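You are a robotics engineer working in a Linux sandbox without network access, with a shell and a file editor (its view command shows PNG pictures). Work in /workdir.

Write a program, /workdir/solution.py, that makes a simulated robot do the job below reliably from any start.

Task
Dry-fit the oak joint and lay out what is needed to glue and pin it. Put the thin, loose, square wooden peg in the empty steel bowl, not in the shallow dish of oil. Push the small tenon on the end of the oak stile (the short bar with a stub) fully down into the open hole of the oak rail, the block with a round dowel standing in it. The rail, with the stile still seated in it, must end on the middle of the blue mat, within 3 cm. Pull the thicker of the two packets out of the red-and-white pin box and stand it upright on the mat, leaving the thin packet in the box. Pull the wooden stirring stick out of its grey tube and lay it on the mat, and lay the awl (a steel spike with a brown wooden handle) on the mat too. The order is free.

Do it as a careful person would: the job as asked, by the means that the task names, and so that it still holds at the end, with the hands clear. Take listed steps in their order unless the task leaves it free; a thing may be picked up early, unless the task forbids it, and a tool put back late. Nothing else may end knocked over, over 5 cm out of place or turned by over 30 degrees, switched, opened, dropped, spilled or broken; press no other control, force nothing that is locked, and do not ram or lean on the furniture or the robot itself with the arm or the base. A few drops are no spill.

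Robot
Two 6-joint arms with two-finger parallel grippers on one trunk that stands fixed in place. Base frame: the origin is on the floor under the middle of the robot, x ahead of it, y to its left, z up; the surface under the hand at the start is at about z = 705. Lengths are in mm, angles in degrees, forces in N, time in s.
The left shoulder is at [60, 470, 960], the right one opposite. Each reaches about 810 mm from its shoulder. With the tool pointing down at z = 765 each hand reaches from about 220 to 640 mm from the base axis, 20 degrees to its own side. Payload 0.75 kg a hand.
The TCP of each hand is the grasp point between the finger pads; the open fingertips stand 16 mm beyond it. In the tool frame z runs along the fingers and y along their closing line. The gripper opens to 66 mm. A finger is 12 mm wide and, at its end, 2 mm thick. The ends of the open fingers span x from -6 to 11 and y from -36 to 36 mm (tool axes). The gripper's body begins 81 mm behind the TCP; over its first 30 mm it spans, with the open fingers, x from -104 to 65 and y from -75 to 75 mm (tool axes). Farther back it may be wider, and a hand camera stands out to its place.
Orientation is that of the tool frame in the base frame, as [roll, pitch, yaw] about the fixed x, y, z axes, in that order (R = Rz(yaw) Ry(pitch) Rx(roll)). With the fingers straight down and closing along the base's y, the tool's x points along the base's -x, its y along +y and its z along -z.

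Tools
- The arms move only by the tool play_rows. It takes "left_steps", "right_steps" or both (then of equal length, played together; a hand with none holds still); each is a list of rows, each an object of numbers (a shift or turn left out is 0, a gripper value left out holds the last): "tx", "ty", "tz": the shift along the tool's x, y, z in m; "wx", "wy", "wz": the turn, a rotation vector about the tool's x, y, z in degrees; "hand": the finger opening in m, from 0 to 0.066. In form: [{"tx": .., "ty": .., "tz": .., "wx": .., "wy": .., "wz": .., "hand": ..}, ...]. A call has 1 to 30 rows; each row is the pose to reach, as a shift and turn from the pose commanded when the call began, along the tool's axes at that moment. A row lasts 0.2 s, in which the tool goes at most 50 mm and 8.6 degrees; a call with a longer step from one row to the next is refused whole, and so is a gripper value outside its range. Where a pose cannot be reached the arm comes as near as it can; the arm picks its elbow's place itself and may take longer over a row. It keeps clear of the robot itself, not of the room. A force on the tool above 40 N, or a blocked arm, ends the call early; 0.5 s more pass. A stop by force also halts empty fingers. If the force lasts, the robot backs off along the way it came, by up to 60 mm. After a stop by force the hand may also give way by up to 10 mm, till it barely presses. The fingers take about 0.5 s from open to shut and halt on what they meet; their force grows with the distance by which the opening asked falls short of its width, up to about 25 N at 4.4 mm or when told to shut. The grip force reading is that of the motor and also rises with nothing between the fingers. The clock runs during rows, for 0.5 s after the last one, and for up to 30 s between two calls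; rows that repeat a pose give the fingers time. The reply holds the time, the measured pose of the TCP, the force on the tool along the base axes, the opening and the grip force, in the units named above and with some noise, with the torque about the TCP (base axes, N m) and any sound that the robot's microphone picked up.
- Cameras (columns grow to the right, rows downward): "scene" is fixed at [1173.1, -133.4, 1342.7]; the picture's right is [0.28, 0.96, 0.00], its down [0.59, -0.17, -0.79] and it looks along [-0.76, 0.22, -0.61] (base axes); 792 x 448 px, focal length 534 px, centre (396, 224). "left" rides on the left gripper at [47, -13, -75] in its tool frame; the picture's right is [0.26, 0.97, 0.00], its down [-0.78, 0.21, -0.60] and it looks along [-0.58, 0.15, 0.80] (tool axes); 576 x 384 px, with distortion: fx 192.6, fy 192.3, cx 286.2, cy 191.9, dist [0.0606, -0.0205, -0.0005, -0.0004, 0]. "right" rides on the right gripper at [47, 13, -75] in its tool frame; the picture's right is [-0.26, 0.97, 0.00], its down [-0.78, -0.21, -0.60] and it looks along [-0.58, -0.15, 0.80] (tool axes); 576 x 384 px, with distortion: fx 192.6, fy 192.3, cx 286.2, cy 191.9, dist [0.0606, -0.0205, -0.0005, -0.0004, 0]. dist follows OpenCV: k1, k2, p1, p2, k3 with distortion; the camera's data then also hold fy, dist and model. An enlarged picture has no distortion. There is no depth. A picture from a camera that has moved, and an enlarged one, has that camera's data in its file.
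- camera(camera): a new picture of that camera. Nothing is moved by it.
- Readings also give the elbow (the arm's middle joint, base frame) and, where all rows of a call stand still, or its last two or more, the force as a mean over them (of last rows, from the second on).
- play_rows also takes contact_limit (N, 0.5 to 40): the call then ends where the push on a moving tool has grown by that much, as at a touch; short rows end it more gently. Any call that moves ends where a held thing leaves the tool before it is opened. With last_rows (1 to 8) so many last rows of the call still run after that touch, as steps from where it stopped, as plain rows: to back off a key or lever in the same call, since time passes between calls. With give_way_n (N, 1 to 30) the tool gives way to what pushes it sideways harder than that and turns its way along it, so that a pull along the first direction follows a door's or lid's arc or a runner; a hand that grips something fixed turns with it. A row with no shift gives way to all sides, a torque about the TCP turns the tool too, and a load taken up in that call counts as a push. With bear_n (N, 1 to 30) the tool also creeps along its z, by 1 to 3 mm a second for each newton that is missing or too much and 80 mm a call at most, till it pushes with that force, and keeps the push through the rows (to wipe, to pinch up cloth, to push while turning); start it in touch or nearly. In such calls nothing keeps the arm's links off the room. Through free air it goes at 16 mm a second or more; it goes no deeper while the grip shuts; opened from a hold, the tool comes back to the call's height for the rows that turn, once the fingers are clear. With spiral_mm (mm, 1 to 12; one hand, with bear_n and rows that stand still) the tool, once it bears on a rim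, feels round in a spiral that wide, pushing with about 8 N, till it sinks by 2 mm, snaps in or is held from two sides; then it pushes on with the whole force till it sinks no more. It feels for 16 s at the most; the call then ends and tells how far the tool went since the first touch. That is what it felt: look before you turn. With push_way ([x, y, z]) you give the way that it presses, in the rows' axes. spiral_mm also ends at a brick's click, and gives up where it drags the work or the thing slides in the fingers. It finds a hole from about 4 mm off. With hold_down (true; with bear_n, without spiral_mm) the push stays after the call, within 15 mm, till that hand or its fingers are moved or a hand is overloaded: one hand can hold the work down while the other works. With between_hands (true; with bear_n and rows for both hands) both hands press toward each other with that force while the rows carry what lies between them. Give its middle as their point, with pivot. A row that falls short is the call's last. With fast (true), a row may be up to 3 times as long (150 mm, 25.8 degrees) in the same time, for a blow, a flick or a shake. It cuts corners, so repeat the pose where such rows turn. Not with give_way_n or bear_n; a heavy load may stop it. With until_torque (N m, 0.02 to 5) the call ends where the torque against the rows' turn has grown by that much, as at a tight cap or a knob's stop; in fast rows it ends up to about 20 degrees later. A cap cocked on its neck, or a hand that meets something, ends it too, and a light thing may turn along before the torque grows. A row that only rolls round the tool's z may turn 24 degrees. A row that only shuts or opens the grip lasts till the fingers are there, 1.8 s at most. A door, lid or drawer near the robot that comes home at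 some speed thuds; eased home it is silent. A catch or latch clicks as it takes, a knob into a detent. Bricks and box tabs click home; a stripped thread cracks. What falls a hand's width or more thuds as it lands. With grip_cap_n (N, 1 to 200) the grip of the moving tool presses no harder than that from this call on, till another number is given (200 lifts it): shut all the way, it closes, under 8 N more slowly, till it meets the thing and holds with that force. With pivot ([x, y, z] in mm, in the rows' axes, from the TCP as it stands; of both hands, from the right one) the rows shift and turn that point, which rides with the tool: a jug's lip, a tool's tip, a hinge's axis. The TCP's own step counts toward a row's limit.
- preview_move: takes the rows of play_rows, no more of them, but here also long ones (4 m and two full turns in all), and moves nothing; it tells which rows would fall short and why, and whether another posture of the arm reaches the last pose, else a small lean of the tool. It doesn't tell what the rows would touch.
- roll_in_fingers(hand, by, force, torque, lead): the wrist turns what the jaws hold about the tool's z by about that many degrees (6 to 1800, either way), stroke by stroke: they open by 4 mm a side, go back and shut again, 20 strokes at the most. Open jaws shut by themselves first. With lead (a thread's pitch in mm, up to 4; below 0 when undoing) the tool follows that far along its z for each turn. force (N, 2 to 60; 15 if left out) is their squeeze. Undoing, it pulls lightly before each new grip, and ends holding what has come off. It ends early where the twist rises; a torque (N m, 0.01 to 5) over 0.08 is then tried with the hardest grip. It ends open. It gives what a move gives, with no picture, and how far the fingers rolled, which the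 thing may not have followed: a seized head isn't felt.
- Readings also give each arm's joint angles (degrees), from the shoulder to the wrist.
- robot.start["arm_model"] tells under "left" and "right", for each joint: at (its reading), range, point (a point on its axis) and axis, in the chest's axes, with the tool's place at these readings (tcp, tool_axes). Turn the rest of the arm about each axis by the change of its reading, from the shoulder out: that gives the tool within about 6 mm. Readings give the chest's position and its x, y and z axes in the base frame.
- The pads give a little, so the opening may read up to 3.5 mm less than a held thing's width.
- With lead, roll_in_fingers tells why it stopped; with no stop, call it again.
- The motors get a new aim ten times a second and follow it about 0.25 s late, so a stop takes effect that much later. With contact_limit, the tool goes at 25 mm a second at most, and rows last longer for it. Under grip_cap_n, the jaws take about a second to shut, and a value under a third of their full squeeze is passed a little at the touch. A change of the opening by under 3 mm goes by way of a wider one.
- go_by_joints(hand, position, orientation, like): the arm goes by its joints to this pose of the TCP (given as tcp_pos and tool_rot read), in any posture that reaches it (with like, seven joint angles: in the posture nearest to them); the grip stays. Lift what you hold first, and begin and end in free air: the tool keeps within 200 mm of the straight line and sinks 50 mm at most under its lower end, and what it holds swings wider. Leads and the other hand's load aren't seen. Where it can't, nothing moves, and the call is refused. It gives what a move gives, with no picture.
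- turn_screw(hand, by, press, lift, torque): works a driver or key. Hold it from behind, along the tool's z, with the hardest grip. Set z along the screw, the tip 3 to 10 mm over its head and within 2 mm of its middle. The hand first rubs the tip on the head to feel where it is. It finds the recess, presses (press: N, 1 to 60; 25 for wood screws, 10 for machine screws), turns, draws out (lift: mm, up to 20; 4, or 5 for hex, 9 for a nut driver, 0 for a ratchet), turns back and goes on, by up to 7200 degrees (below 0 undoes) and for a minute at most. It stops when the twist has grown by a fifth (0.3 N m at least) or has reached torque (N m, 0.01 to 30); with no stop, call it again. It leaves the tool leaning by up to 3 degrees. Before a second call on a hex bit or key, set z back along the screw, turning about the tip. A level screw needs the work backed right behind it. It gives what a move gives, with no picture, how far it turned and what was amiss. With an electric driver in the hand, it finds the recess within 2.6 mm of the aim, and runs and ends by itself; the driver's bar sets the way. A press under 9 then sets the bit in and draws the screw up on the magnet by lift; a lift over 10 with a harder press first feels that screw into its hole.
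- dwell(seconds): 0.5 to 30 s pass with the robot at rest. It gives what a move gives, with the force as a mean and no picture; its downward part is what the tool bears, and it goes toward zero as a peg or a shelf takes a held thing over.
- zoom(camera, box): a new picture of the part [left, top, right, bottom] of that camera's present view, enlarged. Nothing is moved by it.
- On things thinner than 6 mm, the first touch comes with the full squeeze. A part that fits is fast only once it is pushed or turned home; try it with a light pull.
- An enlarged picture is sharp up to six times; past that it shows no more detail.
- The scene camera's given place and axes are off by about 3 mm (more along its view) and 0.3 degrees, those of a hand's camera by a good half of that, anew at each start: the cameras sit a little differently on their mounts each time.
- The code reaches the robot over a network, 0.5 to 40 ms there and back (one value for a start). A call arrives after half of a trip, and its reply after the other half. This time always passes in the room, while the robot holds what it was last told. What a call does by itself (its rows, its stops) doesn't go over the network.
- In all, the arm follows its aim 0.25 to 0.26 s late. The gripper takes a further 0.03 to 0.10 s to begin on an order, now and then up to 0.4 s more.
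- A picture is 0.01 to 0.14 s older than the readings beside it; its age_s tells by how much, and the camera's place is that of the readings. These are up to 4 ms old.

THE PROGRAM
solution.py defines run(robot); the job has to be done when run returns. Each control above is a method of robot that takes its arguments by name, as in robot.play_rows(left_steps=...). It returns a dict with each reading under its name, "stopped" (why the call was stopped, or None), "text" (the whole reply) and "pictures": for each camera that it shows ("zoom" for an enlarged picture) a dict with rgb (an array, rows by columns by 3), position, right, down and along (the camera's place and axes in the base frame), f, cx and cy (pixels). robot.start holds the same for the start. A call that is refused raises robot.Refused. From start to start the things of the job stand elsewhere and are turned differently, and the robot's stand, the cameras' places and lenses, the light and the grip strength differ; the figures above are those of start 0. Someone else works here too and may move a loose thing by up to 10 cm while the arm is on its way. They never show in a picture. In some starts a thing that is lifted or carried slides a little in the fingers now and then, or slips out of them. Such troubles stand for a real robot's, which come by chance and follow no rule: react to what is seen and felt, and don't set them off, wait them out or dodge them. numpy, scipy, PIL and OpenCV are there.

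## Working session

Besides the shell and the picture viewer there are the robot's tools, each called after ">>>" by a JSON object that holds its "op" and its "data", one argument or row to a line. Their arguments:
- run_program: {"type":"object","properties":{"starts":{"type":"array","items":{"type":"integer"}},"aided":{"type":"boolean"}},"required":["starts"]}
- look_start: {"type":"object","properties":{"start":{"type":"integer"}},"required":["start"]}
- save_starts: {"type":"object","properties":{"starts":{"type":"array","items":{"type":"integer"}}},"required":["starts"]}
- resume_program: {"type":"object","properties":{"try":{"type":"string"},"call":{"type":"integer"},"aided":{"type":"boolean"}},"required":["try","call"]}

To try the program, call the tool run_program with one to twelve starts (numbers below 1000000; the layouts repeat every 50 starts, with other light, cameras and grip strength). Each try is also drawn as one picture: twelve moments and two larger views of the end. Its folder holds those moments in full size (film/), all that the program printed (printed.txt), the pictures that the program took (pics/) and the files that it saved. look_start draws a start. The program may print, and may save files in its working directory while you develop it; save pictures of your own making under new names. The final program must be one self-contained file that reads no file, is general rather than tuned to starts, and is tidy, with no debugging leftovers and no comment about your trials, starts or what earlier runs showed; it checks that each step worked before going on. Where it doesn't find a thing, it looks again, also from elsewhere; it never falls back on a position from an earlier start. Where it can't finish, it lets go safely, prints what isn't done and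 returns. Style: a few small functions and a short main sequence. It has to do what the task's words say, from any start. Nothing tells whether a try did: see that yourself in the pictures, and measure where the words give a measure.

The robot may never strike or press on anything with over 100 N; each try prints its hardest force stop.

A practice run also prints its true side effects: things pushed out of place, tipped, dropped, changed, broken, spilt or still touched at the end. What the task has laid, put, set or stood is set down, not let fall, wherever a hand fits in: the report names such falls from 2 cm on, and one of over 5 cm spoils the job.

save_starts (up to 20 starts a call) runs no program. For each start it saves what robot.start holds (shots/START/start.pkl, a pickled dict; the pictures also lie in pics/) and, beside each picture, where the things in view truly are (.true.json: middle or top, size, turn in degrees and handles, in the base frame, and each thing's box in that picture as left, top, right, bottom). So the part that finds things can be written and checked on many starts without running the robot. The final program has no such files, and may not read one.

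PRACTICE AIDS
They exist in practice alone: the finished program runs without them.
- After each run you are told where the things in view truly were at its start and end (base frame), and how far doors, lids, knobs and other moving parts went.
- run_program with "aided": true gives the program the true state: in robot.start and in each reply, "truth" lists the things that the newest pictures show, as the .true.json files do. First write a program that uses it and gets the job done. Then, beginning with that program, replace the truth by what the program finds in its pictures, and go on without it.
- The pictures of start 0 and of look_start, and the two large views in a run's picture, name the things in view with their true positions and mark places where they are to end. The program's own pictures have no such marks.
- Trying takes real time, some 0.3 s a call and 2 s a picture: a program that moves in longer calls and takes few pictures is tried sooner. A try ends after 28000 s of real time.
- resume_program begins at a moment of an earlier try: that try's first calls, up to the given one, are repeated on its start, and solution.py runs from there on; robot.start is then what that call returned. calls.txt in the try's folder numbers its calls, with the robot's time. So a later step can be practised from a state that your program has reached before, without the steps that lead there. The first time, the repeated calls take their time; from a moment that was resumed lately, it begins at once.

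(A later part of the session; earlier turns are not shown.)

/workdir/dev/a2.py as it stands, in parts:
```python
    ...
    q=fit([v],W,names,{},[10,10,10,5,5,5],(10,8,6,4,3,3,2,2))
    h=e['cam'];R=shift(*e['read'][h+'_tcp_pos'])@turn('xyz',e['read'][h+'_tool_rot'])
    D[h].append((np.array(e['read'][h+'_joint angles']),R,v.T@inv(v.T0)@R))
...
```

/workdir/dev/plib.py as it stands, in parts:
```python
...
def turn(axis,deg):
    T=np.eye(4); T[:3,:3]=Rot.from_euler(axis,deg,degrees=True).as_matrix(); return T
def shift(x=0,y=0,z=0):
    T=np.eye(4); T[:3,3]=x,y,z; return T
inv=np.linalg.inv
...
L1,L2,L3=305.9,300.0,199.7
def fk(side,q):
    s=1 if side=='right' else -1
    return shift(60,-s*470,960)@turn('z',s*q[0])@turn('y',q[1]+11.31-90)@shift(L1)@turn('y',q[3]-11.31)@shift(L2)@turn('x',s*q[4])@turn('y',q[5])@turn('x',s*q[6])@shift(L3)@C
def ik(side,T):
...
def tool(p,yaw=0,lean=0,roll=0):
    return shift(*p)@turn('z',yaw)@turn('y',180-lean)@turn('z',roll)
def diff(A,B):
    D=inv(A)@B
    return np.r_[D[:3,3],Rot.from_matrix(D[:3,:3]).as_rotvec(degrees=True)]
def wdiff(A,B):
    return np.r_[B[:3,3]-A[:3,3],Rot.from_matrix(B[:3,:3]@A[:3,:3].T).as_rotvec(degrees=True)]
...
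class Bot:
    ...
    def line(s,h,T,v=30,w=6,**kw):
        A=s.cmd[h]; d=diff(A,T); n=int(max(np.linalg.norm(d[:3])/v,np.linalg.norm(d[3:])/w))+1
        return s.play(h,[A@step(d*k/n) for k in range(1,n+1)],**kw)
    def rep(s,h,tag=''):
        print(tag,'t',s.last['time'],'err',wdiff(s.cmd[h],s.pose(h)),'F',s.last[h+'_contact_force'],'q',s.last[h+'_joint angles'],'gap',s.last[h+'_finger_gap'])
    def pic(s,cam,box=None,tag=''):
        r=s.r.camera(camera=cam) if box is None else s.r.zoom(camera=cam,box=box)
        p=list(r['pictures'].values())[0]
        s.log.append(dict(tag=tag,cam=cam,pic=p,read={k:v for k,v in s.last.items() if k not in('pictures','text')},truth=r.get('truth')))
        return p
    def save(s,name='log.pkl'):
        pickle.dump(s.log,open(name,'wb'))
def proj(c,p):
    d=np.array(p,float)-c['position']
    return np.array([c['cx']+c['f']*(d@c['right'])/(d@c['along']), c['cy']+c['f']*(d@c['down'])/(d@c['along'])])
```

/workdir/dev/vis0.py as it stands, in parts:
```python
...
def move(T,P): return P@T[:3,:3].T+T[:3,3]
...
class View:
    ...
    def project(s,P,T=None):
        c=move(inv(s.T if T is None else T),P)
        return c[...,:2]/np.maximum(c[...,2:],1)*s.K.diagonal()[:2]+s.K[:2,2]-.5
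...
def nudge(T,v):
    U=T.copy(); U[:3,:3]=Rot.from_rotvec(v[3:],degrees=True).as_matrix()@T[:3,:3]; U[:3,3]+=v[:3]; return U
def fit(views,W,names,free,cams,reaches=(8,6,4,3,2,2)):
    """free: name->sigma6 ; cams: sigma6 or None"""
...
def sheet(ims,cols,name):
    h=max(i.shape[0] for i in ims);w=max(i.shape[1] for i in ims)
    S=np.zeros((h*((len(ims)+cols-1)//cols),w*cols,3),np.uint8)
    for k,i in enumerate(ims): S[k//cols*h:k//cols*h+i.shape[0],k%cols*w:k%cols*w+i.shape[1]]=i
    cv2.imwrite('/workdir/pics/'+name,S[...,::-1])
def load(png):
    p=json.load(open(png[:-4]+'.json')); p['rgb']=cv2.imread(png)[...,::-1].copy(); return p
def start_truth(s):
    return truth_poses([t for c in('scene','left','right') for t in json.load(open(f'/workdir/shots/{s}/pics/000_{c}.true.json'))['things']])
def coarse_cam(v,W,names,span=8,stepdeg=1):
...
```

View /workdir/pics/z2.png

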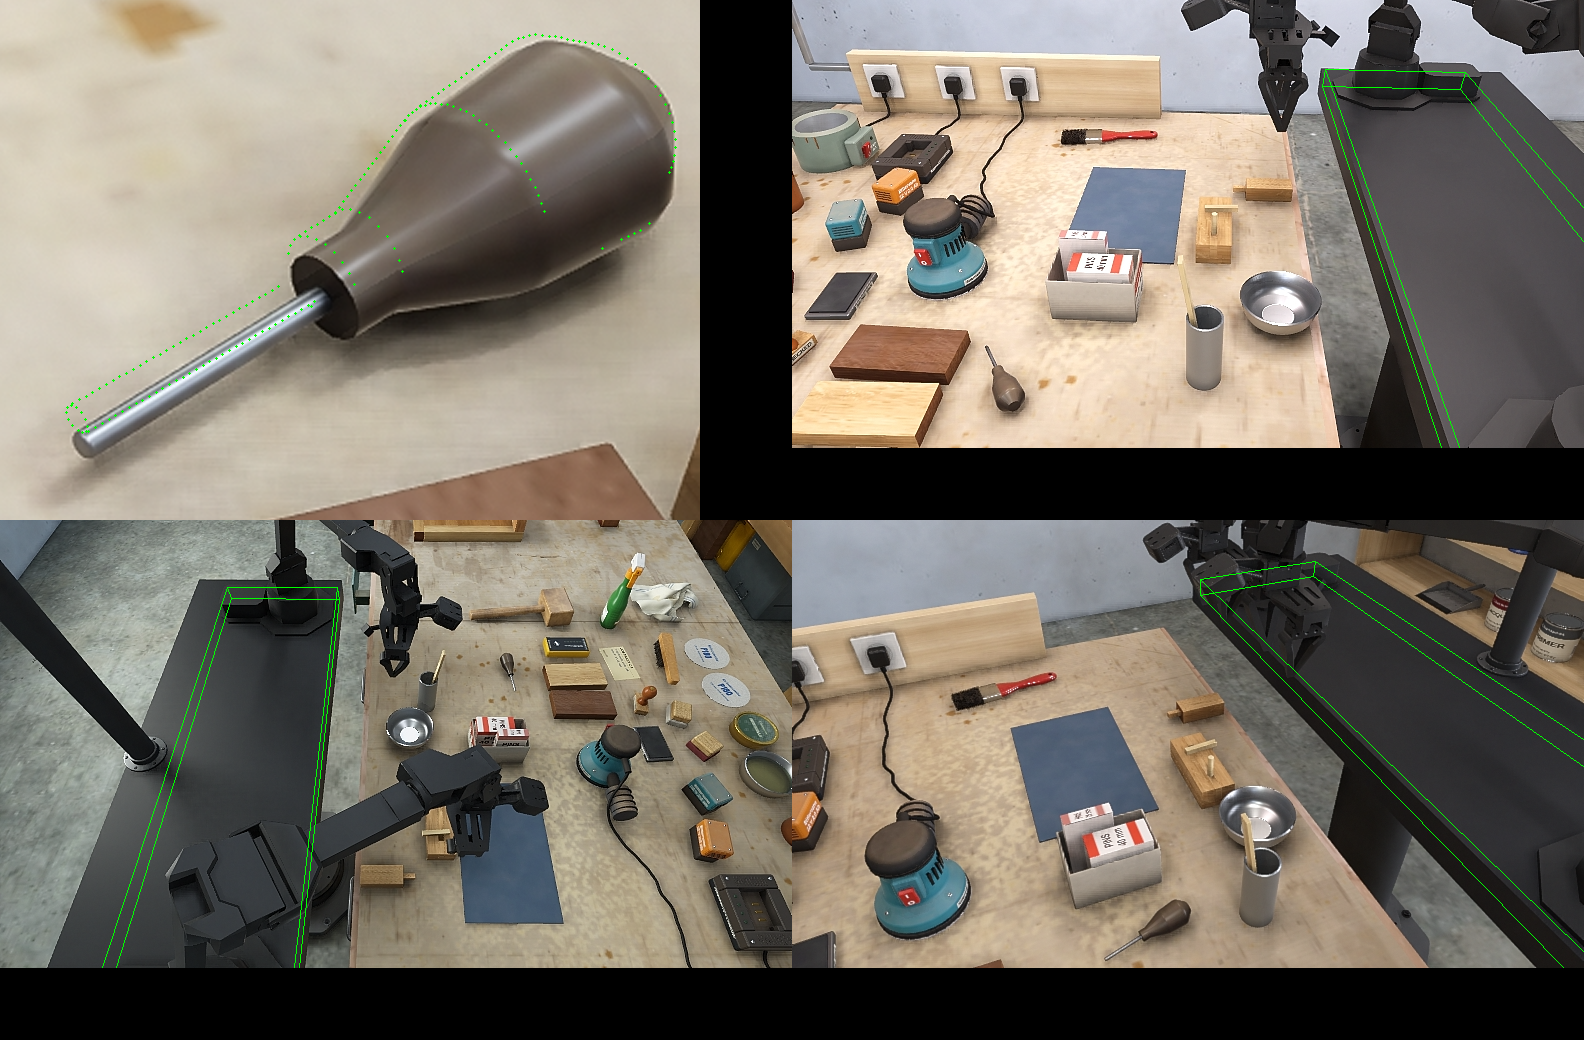

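```bash
cd /workdir/dev && cat > p2.py <<'E'
def run(robot):
    b=Bot(robot); rng=np.random.default_rng(0); L=[]
    def rec(h,tag): L.append((h,tag,b.cmd[h].copy(),{k:v for k,v in b.last.items() if k not in('pictures','truth')}))
    def gj(h,T):
        b.last=robot.go_by_joints(hand=h,position=[float(x) for x in T[:3,3]],orientation=[float(x) for x in Rot.from_matrix(T[:3,:3]).as_euler('xyz',degrees=True)]); b.cmd[h]=T; b.rep(h,'gj')
    c=robot.start['pictures']['scene']
    gj('right',tool((400,-450,1000)))
    for roll in (0,90):
        b.line('left',tool((520,200,960),0,0,roll)); u,v=proj(c,(520,200,1060)); b.pic('scene',[int(u-130),int(max(0,v-100)),int(u+130),int(max(0,v-100)+200)],tag='g'); b.pic('left',tag='gh')
    b.line('left',tool((450,400,1000)))
    for h,s in(('right',-1),('left',1)):
        for base in (tool((400,s*250,960),-s*30,10),tool((540,s*130,900),-s*10,40)):
            gj(h,base); rec(h,'gj')
            q0=ik(h,base)[0]
            for k in range(9):
                q=q0+rng.choice([-1,1],7)*[3,2,0,3,6,5,6]*(1+k%2)*.5
                b.line(h,fk(h,q),v=15,w=3); rec(h,'r')
        b.line(h,tool((400,s*400,1000)))
    h='right'
    gj(h,tool((420,-330,850)))
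    b.line(h,tool((420,-330,750)),hand=20); b.rep(h,'low'); rec(h,'low')
    b.line(h,tool((420,-330,700)),v=3,contact_limit=5); print(b.last['text']); rec(h,'stop')
    b.last=robot.dwell(seconds=1); b.rep(h,'dwell'); rec(h,'stop')
    b.line(h,shift(0,0,60)@b.cmd[h]); b.rep(h,'up'); rec(h,'after')
    b.pic('right',tag='gap20')
    for T in (tool((235,-230,720)),tool((225,-230,720),0,20),tool((215,-15,745),90,0),tool((215,-15,745),90,25),tool((215,-15,745),0,0),tool((235,-180,720),0,10),tool((260,-230,720),0,30),tool((290,-230,720),0,35),tool((205,-40,760),0,-20)):
        v=diff(b.cmd[h],T); row=dict(zip(('tx','ty','tz','wx','wy','wz'),map(float,np.r_[v[:3]/1000,v[3:]])))
        print(T[:3,3],robot.preview_move(right_steps=[row])['text'])
    pickle.dump(L,open('L.pkl','wb')); b.save()
E
cat plib.py p2.py > ../solution.py
```

```text
(no output)
```

>>> {"op": "run_program", "data": {
  "starts": [1]
}}

```text
start 1: the program ran to its end; ended at 79 s after 65 calls; force stops 0; side effects: none; picture: runs/005_start1/film.png
truly, at the start (base frame, mm): square oak peg middle [403.0, -111.0, 750.0], turned -86.0 degrees; steel parts dish middle [312.0, 121.0, 728.0], turned 106.0 degrees; tenoned oak stile middle [323.0, -230.0, 720.0], turned -90.0 degrees; rail mortise top [414.0, -122.0, 717.0], turned -90.0 degrees; dowelled oak rail middle [414.0, -82.0, 725.0], turned -90.0 degrees; top side of the mat top [580.0, -160.0, 709.0], turned -90.0 degrees; thick pin packet middle [578.0, 114.0, 752.0], turned -90.0 degrees; stirring stick middle [435.0, 240.0, 808.0], turned -90.0 degrees; marking awl middle [692.0, 267.0, 725.0], turned -145.0 degrees; tight dowel middle [414.0, -42.0, 761.0], slid to 0.0 (shut 0.0, open 20.0); stick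 holder middle [420.0, 240.0, 760.0], turned -90.0 degrees; non-slip mat middle [580.0, -160.0, 707.0], turned -90.0 degrees; thin pin packet middle [610.0, 75.0, 763.0], turned -90.0 degrees; panel pin box middle [590.0, 100.0, 742.0], turned -90.0 degrees
truly, at the end (base frame, mm): square oak peg middle [403.0, -111.0, 750.0], turned -86.0 degrees; steel parts dish middle [312.0, 121.0, 728.0], turned 106.0 degrees; tenoned oak stile middle [323.0, -230.0, 720.0], turned -90.0 degrees; rail mortise top [414.0, -122.0, 717.0], turned -90.0 degrees; dowelled oak rail middle [414.0, -82.0, 725.0], turned -90.0 degrees; top side of the mat top [580.0, -160.0, 709.0], turned -90.0 degrees; thick pin packet middle [578.0, 114.0, 752.0], turned -90.0 degrees; stirring stick middle [435.0, 240.0, 808.0], turned -90.0 degrees; marking awl middle [692.0, 267.0, 725.0], turned -145.0 degrees; non-slip mat middle [580.0, -160.0, 707.0], turned -90.0 degrees; stick holder middle [420.0, 240.0, 760.0], turned -90.0 degrees; tight dowel middle [414.0, -42.0, 761.0], slid to 0.0 (shut 0.0, open 20.0); glue brush middle [670.0, -460.0, 713.0], turned 8.0 degrees; panel pin box middle [590.0, 100.0, 742.0], turned -90.0 degrees; thin pin packet middle [610.0, 75.0, 763.0], turned -90.0 degrees
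truly, parts that move: tight dowel slides from 0 (shut) to 20 (open) mm: 0 at the start, 0 to 0 on the way, 0 at the end; sander switch turns from -12 (shut) to 12 (open) degrees: -12 at the start, -12 to -12 on the way, -12 at the end; abrasives drawer slides from 0 (shut) to 380 (open) mm: 0 at the start, 0 to 0 on the way, 0 at the end
0.0, 0.0], [0.0, 1.0, 0.0], [0.0, 0.0, 1.0]]
stopped in row 5 (right hand): the force on the tool changed by as much as was asked; the commanded pose now lies on the row's line, as far along as the tool got
dwell t 77.8 err [-0.1  0.   0.1  0.   0.   0. ] F [2.7, 1.7, -3.2] q [21.3, 32.5, 0.0, 112.1, -0.4, 36.7, 21.7] gap 20.4
up t 78.9 err [-3.4 -0.7 -4.9 -0.3  0.6  0. ] F [3.9, 2.4, -8.3] q [21.4, 24.3, 0.0, 112.3, -0.3, 45.5, 21.7] gap 20.4
[ 235. -230.  720.] right hand would fall short: row 1 (row 1: the arm would meet the robot's body; short by 7.0 mm and 0.0 degrees; no clear posture reaches the last pose from here; it does with the tool turned by [-11.0, 11.0, 0.0] degrees about the base axes)
[ 225. -230.  720.] right hand would fall short: row 1 (row 1: the arm would meet the robot's body; short by 44.0 mm and 4.0 degrees; no clear posture reaches the last pose from here; it does with the tool turned by [0.0, 30.0, 0.0] degrees about the base axes)
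[215. -15. 745.] right hand would fall short: row 1 (row 1: the arm would meet the robot's body; short by 68.0 mm and 16.0 degrees; no clear posture reaches the last pose from here; it does with the tool turned by [0.0, 15.0, 0.0] degrees about the base axes)
[215. -15. 745.] right hand would fall short: row 1 (row 1: the arm would meet the robot's body; short by 76.0 mm and 19.0 degrees; no clear posture reaches the last pose from here; it does with the tool turned by [-21.0, 19.0, 9.0] degrees about the base axes)
[215. -15. 745.] right hand would fall short: row 1 (row 1: the arm would meet the robot's body; short by 39.0 mm and 0.0 degrees; no clear posture reaches the last pose from here; it does with the tool turned by [0.0, 15.0, 0.0] degrees about the base axes)
[ 235. -180.  720.] right hand would fall short: row 1 (row 1: the arm would meet the robot's body; short by 24.0 mm and 1.0 degrees; no clear posture reaches the last pose from here; it does with the tool turned by [0.0, 15.0, 0.0] degrees about the base axes)
[ 260. -230.  720.] right hand would fall short: row 1 (row 1: the arm would meet the robot's body; short by 16.0 mm and 2.0 degrees; no clear posture reaches the last pose from here; it does with the tool turned by [0.0, 15.0, 0.0] degrees about the base axes)
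[ 290. -230.  720.] right hand would fall short: row 1 (row 1: the arm would meet the robot's body; short by 6.0 mm and 1.0 degrees; another posture of the arm reaches the last pose)
[205. -40. 760.] every row is in reach
```

```bash
cd /workdir/dev; grep -E "^(gj|low|STOP)" ../runs/005_start1/printed.txt | cut -c1-170; cat > a6.py <<'E'
from vis0 import *
np.set_printoptions(precision=2)
L=pickle.load(open('../runs/005_start1/L.pkl','rb'))
J6=[0,1,3,4,5,6]
E=[];Tq=[]
prev=None
for h,tag,cmd,r in L:
    R=shift(*r[h+'_tcp_pos'])@turn('xyz',r[h+'_tool_rot']); q=ik(h,R)[0]; qc=ik(h,cmd)[0]
    J=np.array([wdiff(fk(h,q),fk(h,q+.01*np.eye(7)[j]))*100 for j in J6]); J=J*np.r_[[180/np.pi/1000]*3,[1]*3]
    tau=J@np.r_[r[h+'_contact_force'],r[h+'_wrist_torque']]
    if tag in('r','gj','low'): E.append((qc-q)[J6]);Tq.append(tau)
    if len(E)<14 or tag!='r': print(h[0],tag,'dq',(q-prev)[J6].round(0) if prev is not None else '','lead',(qc-q)[J6],'tau',tau)
    prev=q
E=np.array(E);Tq=np.array(Tq)
for j in range(6):
    A=np.c_[Tq[:,j],np.ones(len(E))]; k=np.linalg.lstsq(A,E[:,j],rcond=None)[0]; print(j,k,np.std(E[:,j]-A@k),'lead pct',np.percentile(E[:,j],[0,20,50,80,100]))
log=pickle.load(open('../runs/005_start1/log.pkl','rb'))
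W=start_truth(1); ims=[]
for a,e in((log[0],log[1]),(log[2],log[3])):
    v=View(e['pic']); names=['mat','rail','stile','box','thick','thin','tube','bowl']
    coarse_cam(v,W,names); print(fit([v],W,names,{},[10,10,10,5,5,5],(10,8,6,4,3,3,2,2)))
    R=shift(*e['read']['left_tcp_pos'])@turn('xyz',e['read']['left_tool_rot']); T=v.T@inv(v.T0)@R
    u=View(a['pic']); im=cv2.convertScaleAbs(u.rgb,alpha=2.2)
    ax=0 if a is log[0] else 1
    for k in range(-120,121,20):
        P=np.zeros((2,3));P[:,ax]=k;P[:,2]=-220,20; p=u.project(move(T,P)).astype(int); cv2.line(im,tuple(map(int,p[0])),tuple(map(int,p[1])),(255,0,0) if k==0 else (0,200,0),1); cv2.putText(im,str(k),tuple(map(int,p[1]+[-10,12])),0,.33,(255,0,0))
    for k in range(-220,21,20):
        P=np.zeros((2,3));P[:,2]=k;P[:,ax]=-120,120; p=u.project(move(T,P)).astype(int); cv2.line(im,tuple(map(int,p[0])),tuple(map(int,p[1])),(255,0,0) if k==0 else (0,200,0),1); cv2.putText(im,str(k),tuple(map(int,p[1])),0,.33,(255,0,0))
    ims.append(cv2.resize(im[:,130:660],None,fx=1.6,fy=1.6,interpolation=cv2.INTER_CUBIC))
sheet(ims,2,'z2.png')
E
python3 a6.py
```

```text
gj t 1.7 err [ 1.7  1.9 -9.2  0.   1.6 -0.1] F [15.9, 2.1, 2.5] q [3.6, -0.6, 0.0, 104.1, 0.1, 78.1, 3.6] gap 66.4
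gj t 12.4 err [-3.5 -3.5 -3.9 -0.5  0.9 -0.3] F [-8.4, -5.7, -0.2] q [33.0, 5.2, 0.0, 104.3, -0.6, 61.6, 3.5] gap 66.4
gj t 26.8 err [ -3.9  -5.5 -10.2  -1.1   1.1  -0.3] F [-12.9, -12.7, 2.3] q [41.8, 31.5, 0.0, 86.1, -37.3, 34.5, 57.8] gap 66.4
gj t 43.8 err [  0.2   1.9 -15.    1.2   2.2   0.4] F [14.9, -8.5, 0.0] q [32.8, 7.4, 0.0, 103.5, -0.5, 61.7, 3.4] gap 66.0
gj t 57.8 err [-3.9  5.4 -8.2  0.9  1.4  0.5] F [-10.9, 10.3, 2.7] q [41.8, 31.4, 0.0, 85.8, -36.6, 34.8, 57.3] gap 66.0
gj t 73.3 err [ 0.4 -1.4  0.  -0.3  0.2 -0.1] F [4.5, 0.1, 6.1] q [21.1, 17.4, 0.0, 109.2, -0.2, 53.8, 21.3] gap 66.4
low t 74.7 err [-0.6 -1.4  1.4 -0.3  0.  -0.2] F [5.6, 2.3, 5.2] q [21.2, 30.3, 0.0, 112.1, -0.4, 37.7, 21.6] gap 20.4
STOP stopped in row 5 (right hand): the force on the tool changed by as much as was asked; the commanded pose now lies on the row's line, as far along as the tool got
r gj dq  lead [ 0.16  0.04 -0.73 -0.04 -0.31 -0.12] tau [-0.09  0.56  3.52  0.06  2.45  0.  ]
r r dq [ 2.  1. -1. -3. -2. -3.] lead [-0.01 -0.12 -0.8  -0.07 -0.64 -0.19] tau [-0.46  1.28  5.49  0.08  3.51  0.05]
r r dq [-4. -1.  3.  9.  7.  9.] lead [-0.24 -1.98  0.22  0.22  0.16  0.18] tau [ 0.31 -0.03 -4.4   0.17 -3.25 -0.11]
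r r dq [ 4.  1. -0. -3. -2. -9.] lead [ 0.17 -0.2  -0.82 -0.18 -0.31 -0.15] tau [-0.29  1.01  5.38 -0.13  3.51  0.06]
r r dq [ 2.  1. -4.  2.  2. -3.] lead [ 0.06 -0.15 -1.    0.32  0.28 -0.42] tau [ 0.16  1.22  5.15 -0.25  2.6  -0.03]
r r dq [-1. -0.  0. -8. -2.  3.] lead [-0.2  -1.13  0.28 -0.32 -0.42  0.  ] tau [ 0.33 -1.55 -3.99  0.1  -1.65 -0.01]
r r dq [ 1. -2. -0. -3. -8. -3.] lead [ 0.01 -2.02 -0.75  0.04 -0.34 -0.45] tau [-0.63  3.27  2.52  0.02  0.69  0.1 ]
r r dq [-4. -0.  4.  9.  7.  2.] lead [-0.06 -0.89  0.12  0.07  0.31  0.24] tau [ 0.37 -1.5  -3.75  0.12 -2.18 -0.06]
r r dq [ 4.  2. -3.  3.  2.  9.] lead [ 0.23  0.08 -1.12  0.21  0.5   0.22] tau [ 0.33  1.91  5.83 -0.3   2.73 -0.11]
r r dq [-4.  0.  3. -2. -1. -3.] lead [-0.1  -1.03  0.3  -0.3  -0.52 -0.28] tau [-0.08 -1.34 -3.74  0.26 -1.49  0.12]
r gj dq [ 10.  24. -19. -40. -30.  51.] lead [ 0.1  -0.3  -1.05 -0.01 -0.28 -0.05] tau [-2.    0.31  4.85  0.45  3.29  0.07]
r r dq [-1.  1.  0.  3.  2.  3.] lead [-0.13 -0.07 -0.03 -0.11  0.22  0.32] tau [ 0.48 -3.25 -3.02 -0.5  -1.28 -0.12]
r r dq [-1. -0. -4.  3.  3. -9.] lead [-0.15 -2.72 -0.75 -0.15 -0.03 -0.04] tau [-0.22  5.12  4.08  0.55  0.86 -0.04]
l gj dq [ -8. -25.  16.  39.  25. -52.] lead [ 0.3  -2.24  0.19 -0.14 -0.45 -0.05] tau [-0.36  0.1  -4.87 -0.24 -3.04 -0.01]
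l gj dq [  7.  25. -16. -33. -29.  57.] lead [ 0.14 -0.15 -0.78 -0.75 -0.66  0.43] tau [-1.52 -0.13  3.81  0.39  2.75  0.07]
r low dq [-22.  -2.  26.  39.   6. -33.] lead [ 0.02  0.29 -0.18  0.46 -0.22 -0.55] tau [ 0.   -2.84 -3.17  0.05 -0.78  0.05]
r stop dq [ 0.  2. -0.  0. -1.  0.] lead [0. 0. 0. 0. 0. 0.] tau [-0.28  1.45  1.06 -0.04 -0.06  0.02]
r stop dq [ 0. -0.  0.  0.  0.  0.] lead [-0.01  0.03 -0.02 -0.   -0.   -0.01] tau [ 0.18  0.32 -1.05  0.14 -0.84  0.05]
r after dq [ 0. -8.  0. -0.  9.  0.] lead [-0.12 -0.54 -0.37  0.08  0.24 -0.17] tau [ 0.28  1.95 -0.65  0.15 -1.38  0.03]
0 [-0.05  0.02] 0.14283629078536952 lead pct [-0.24 -0.12  0.02  0.17  0.34]
1 [-0.25 -0.93] 0.7369585024795309 lead pct [-2.74 -1.98 -0.89 -0.15  0.29]
2 [-0.13 -0.35] 0.2228163965566975 lead pct [-1.14 -1.   -0.6   0.17  0.33]
3 [-0.28 -0.06] 0.29540638809404257 lead pct [-0.75 -0.32 -0.07  0.22  0.46]
4 [ 0.   -0.08] 0.37831827175904564 lead pct [-0.66 -0.45 -0.18  0.28  0.68]
5 [-0.85 -0.01] 0.3090288490535764 lead pct [-0.55 -0.29 -0.04  0.26  0.78]
0.37219676
0.56214833
```

View /workdir/pics/z2.png

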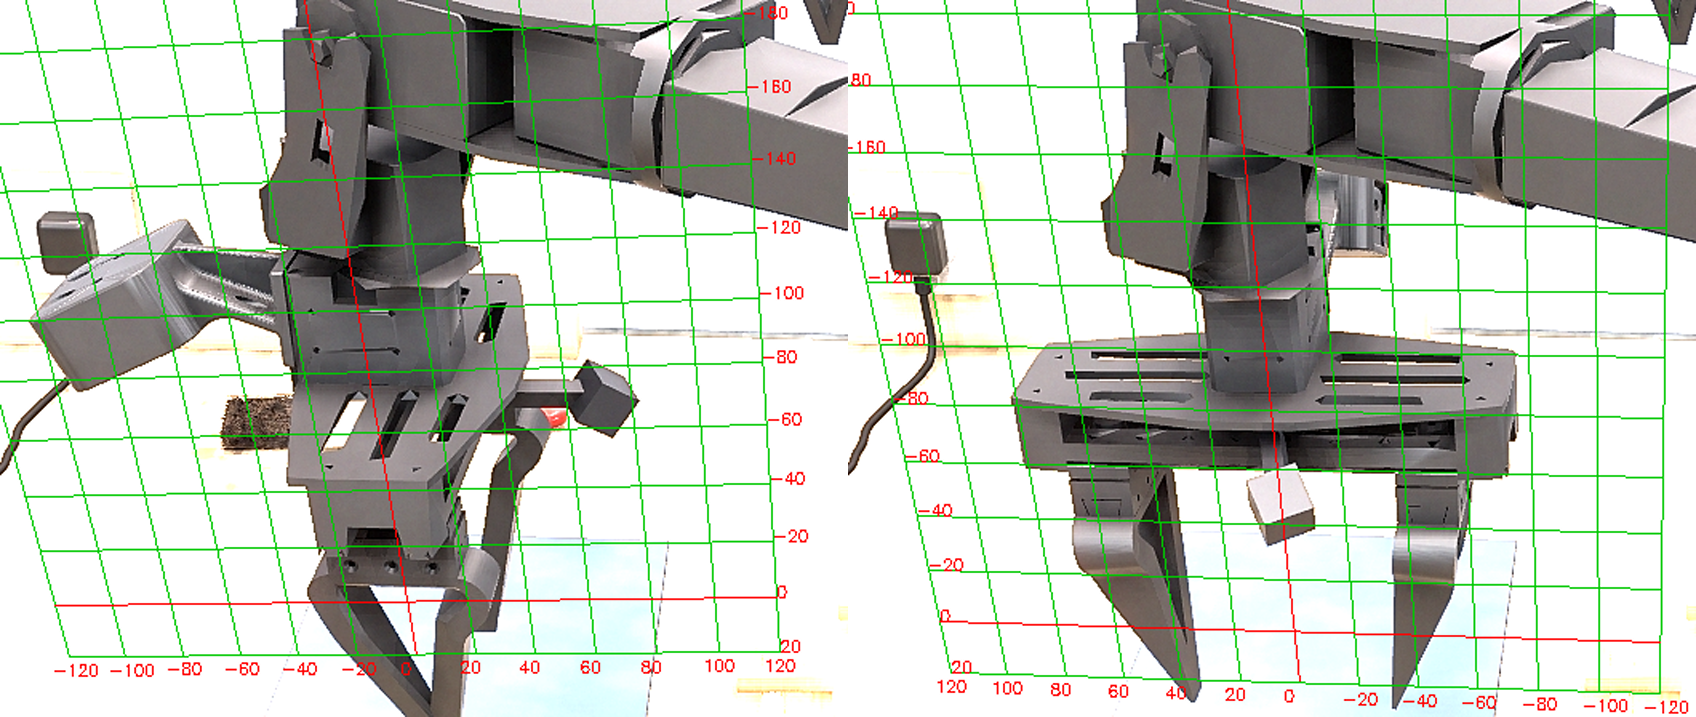

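```bash
cd /workdir/dev && cat > a7.py <<'E'
from vis0 import *
np.set_printoptions(precision=2)
J6=[0,1,3,4,5,6]
log=[e for e in pickle.load(open('../runs/004_start0/log.pkl','rb')) if e['cam']!='scene']
d=pickle.load(open('../shots/0/start.pkl','rb'))
P=lambda r,h:shift(*r[h+'_tcp_pos'])@turn('xyz',r[h+'_tool_rot'])
for h in('right','left'):
  for hyp in 'AB':
    mine=P(d,h); cmd=mine.copy(); meas=mine.copy(); qp=ik(h,meas)[0]; print(h,hyp)
    for e in log:
        if e['cam']!=h: continue
        T=tool(*eval(e['tag'])); v=diff(mine,T); mine=T
        A=(cmd if hyp=='A' else meas)[:3,:3]
        cmd=nudge(cmd,np.r_[A@v[:3],A@v[3:]]); meas=P(e['read'],h); q=ik(h,meas)[0]
        print('  ',(q-qp)[J6].round(0),(ik(h,cmd)[0]-q)[J6]); qp=q
L=pickle.load(open('../runs/005_start1/L.pkl','rb'))
for mode in('pos6','pos3','wrist3'):
    A=[];y=[]
    for h,tag,cmd,r in L:
        if tag not in('r','gj') : continue
        q=ik(h,P(r,h))[0]; lead=(ik(h,cmd)[0]-q)[J6]
        f=(lambda q:fk(h,q)@shift(0,0,-L3)) if mode=='wrist3' else (lambda q:fk(h,q))
        J=np.array([wdiff(f(q),f(q+.01*np.eye(7)[j]))[:3]*100 for j in J6])*180/np.pi/1000
        if mode!='pos6': J[3:]=0
        M=np.linalg.pinv(J); A.append(np.c_[M*lead,M[:,1:3]]); y.append(r[h+'_contact_force'])
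    A=np.vstack(A);y=np.concatenate(y);k=np.linalg.lstsq(A,y,rcond=None)[0];print(mode,k,np.std(y-A@k),np.std(y))
E
python3 a7.py
```

```text
right A
   [ -8.  12.   1.   0. -14.  -8.] [-0.04  0.5   0.14 -0.01 -0.5   0.06]
   [-0.  0. -0.  0. -0. 60.] [-0.02  0.29  0.18 -0.11 -0.03  0.31]
   [   0.    0.    0.    0.   -0. -119.] [-0.02  0.27  0.1  -0.15  0.1  -0.49]
   [ -5.  -0.  17.  -7. -46.  30.] [ 0.11 -0.78  0.67 -1.13 -0.47  1.05]
   [ -3.  11.  -2. -49. -27.  47.] [ -0.34   1.58  -0.2  -43.18  -0.76  42.61]
   [  7. -17.  19.  56.  46. -18.] [-0.    0.33  0.92 -0.3  -3.18  0.41]
   [ -9.  21. -36.  15.  40. -12.] [-0.39  1.51 -0.59 -0.03 -1.67 -0.67]
   [ 19. -11.  16. -15. -29.  22.] [-0.18 -1.03  1.57 -0.97 -3.5   0.25]
   [  -6.   -7.   14.   21.  -20. -110.] [-0.48 -0.11  0.89  1.11 -3.22 -2.19]
   [-16.   1. -26. -21.  37.  88.] [-0.38  0.81  0.75 -0.55 -2.52  0.24]
right B
   [ -8.  12.   1.   0. -14.  -8.] [-0.04  0.5   0.14 -0.01 -0.5   0.06]
   [-0.  0. -0.  0. -0. 60.] [-0.07  0.24  0.25  0.01 -0.12  0.22]
   [   0.    0.    0.    0.   -0. -119.] [ 0.07 -0.14  0.75 -0.37 -0.74 -0.34]
   [ -5.  -0.  17.  -7. -46.  30.] [ 0.28 -0.92  1.   -2.34 -0.97  2.3 ]
   [ -3.  11.  -2. -49. -27.  47.] [ -0.1    1.63   0.2  -52.9    0.08  52.69]
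   [  7. -17.  19.  56.  46. -18.] [ 0.77 -0.4   0.5  -1.79 -1.66  2.14]
   [ -9.  21. -36.  15.  40. -12.] [ 0.18  1.14 -0.99 -0.94 -0.97  0.59]
   [ 19. -11.  16. -15. -29.  22.] [ 0.44 -1.2   0.89 -2.14 -2.16  1.73]
   [  -6.   -7.   14.   21.  -20. -110.] [-1.84  0.28 -0.37  4.82  0.21 -4.83]
   [-16.   1. -26. -21.  37.  88.] [ 0.25  1.3  -0.61 -1.49 -1.93  1.46]
left A
   [ -8.  24. -39.   0.  14.  -8.] [-0.19  0.72 -0.47 -0.01  0.03 -0.39]
   [ -0.   1.  -1.   0.   0. -60.] [-0.04  0.18  0.57 -0.04 -0.24 -0.35]
   [ -0.   0.   0.   0.   0. 119.] [-0.02 -0.19  0.53 -0.24 -0.5   0.23]
   [  1.  -3.  34. -26. -49. -45.] [-0.02 -2.    0.72 -0.83 -0.66  0.25]
   [  2.  -1.   5.  20. -30. -51.] [ 0.08 -0.13 -0.3   1.06 -0.71 -1.08]
   [-28.   5.  -8.   7.  16.  -8.] [-0.29  0.61 -0.5  -0.83  0.08  0.32]
   [ 23.  -2. -31.  -1.  62.  44.] [ 0.19  0.48 -0.17  0.12  0.27  0.51]
left B
   [ -8.  24. -39.   0.  14.  -8.] [-0.19  0.72 -0.47 -0.01  0.03 -0.39]
   [ -0.   1.  -1.   0.   0. -60.] [ 0.05 -0.03  0.94 -0.29 -0.55 -0.3 ]
   [ -0.   0.   0.   0.   0. 119.] [-0.21 -0.79  1.63  0.26 -1.43  0.13]
   [  1.  -3.  34. -26. -49. -45.] [-0.3  -2.12  0.79  0.51 -0.99 -0.79]
   [  2.  -1.   5.  20. -30. -51.] [-0.66  0.35 -1.25  7.77  0.43 -6.91]
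   [-28.   5.  -8.   7.  16.  -8.] [-0.94  0.29 -0.35  2.22  0.91 -1.81]
   [ 23.  -2. -31.  -1.  62.  44.] [-0.53 -1.75  3.26  1.83 -1.41  0.56]
pos6 [-2.14e+00 -2.51e+00 -6.60e+00 -2.68e+00 -1.93e+00  1.19e+11 -2.22e+00 -1.97e+00] 3.233598466215686 7.106972319881058
pos3 [-1.31 -2.13 -3.84 -0.    0.    0.   -1.73 -0.9 ] 3.5458528767834543 7.106972319881058
wrist3 [-1.26 -2.34 -3.15 -0.    0.    0.   -2.24 -0.91] 2.4585992118431137 7.106972319881058
```

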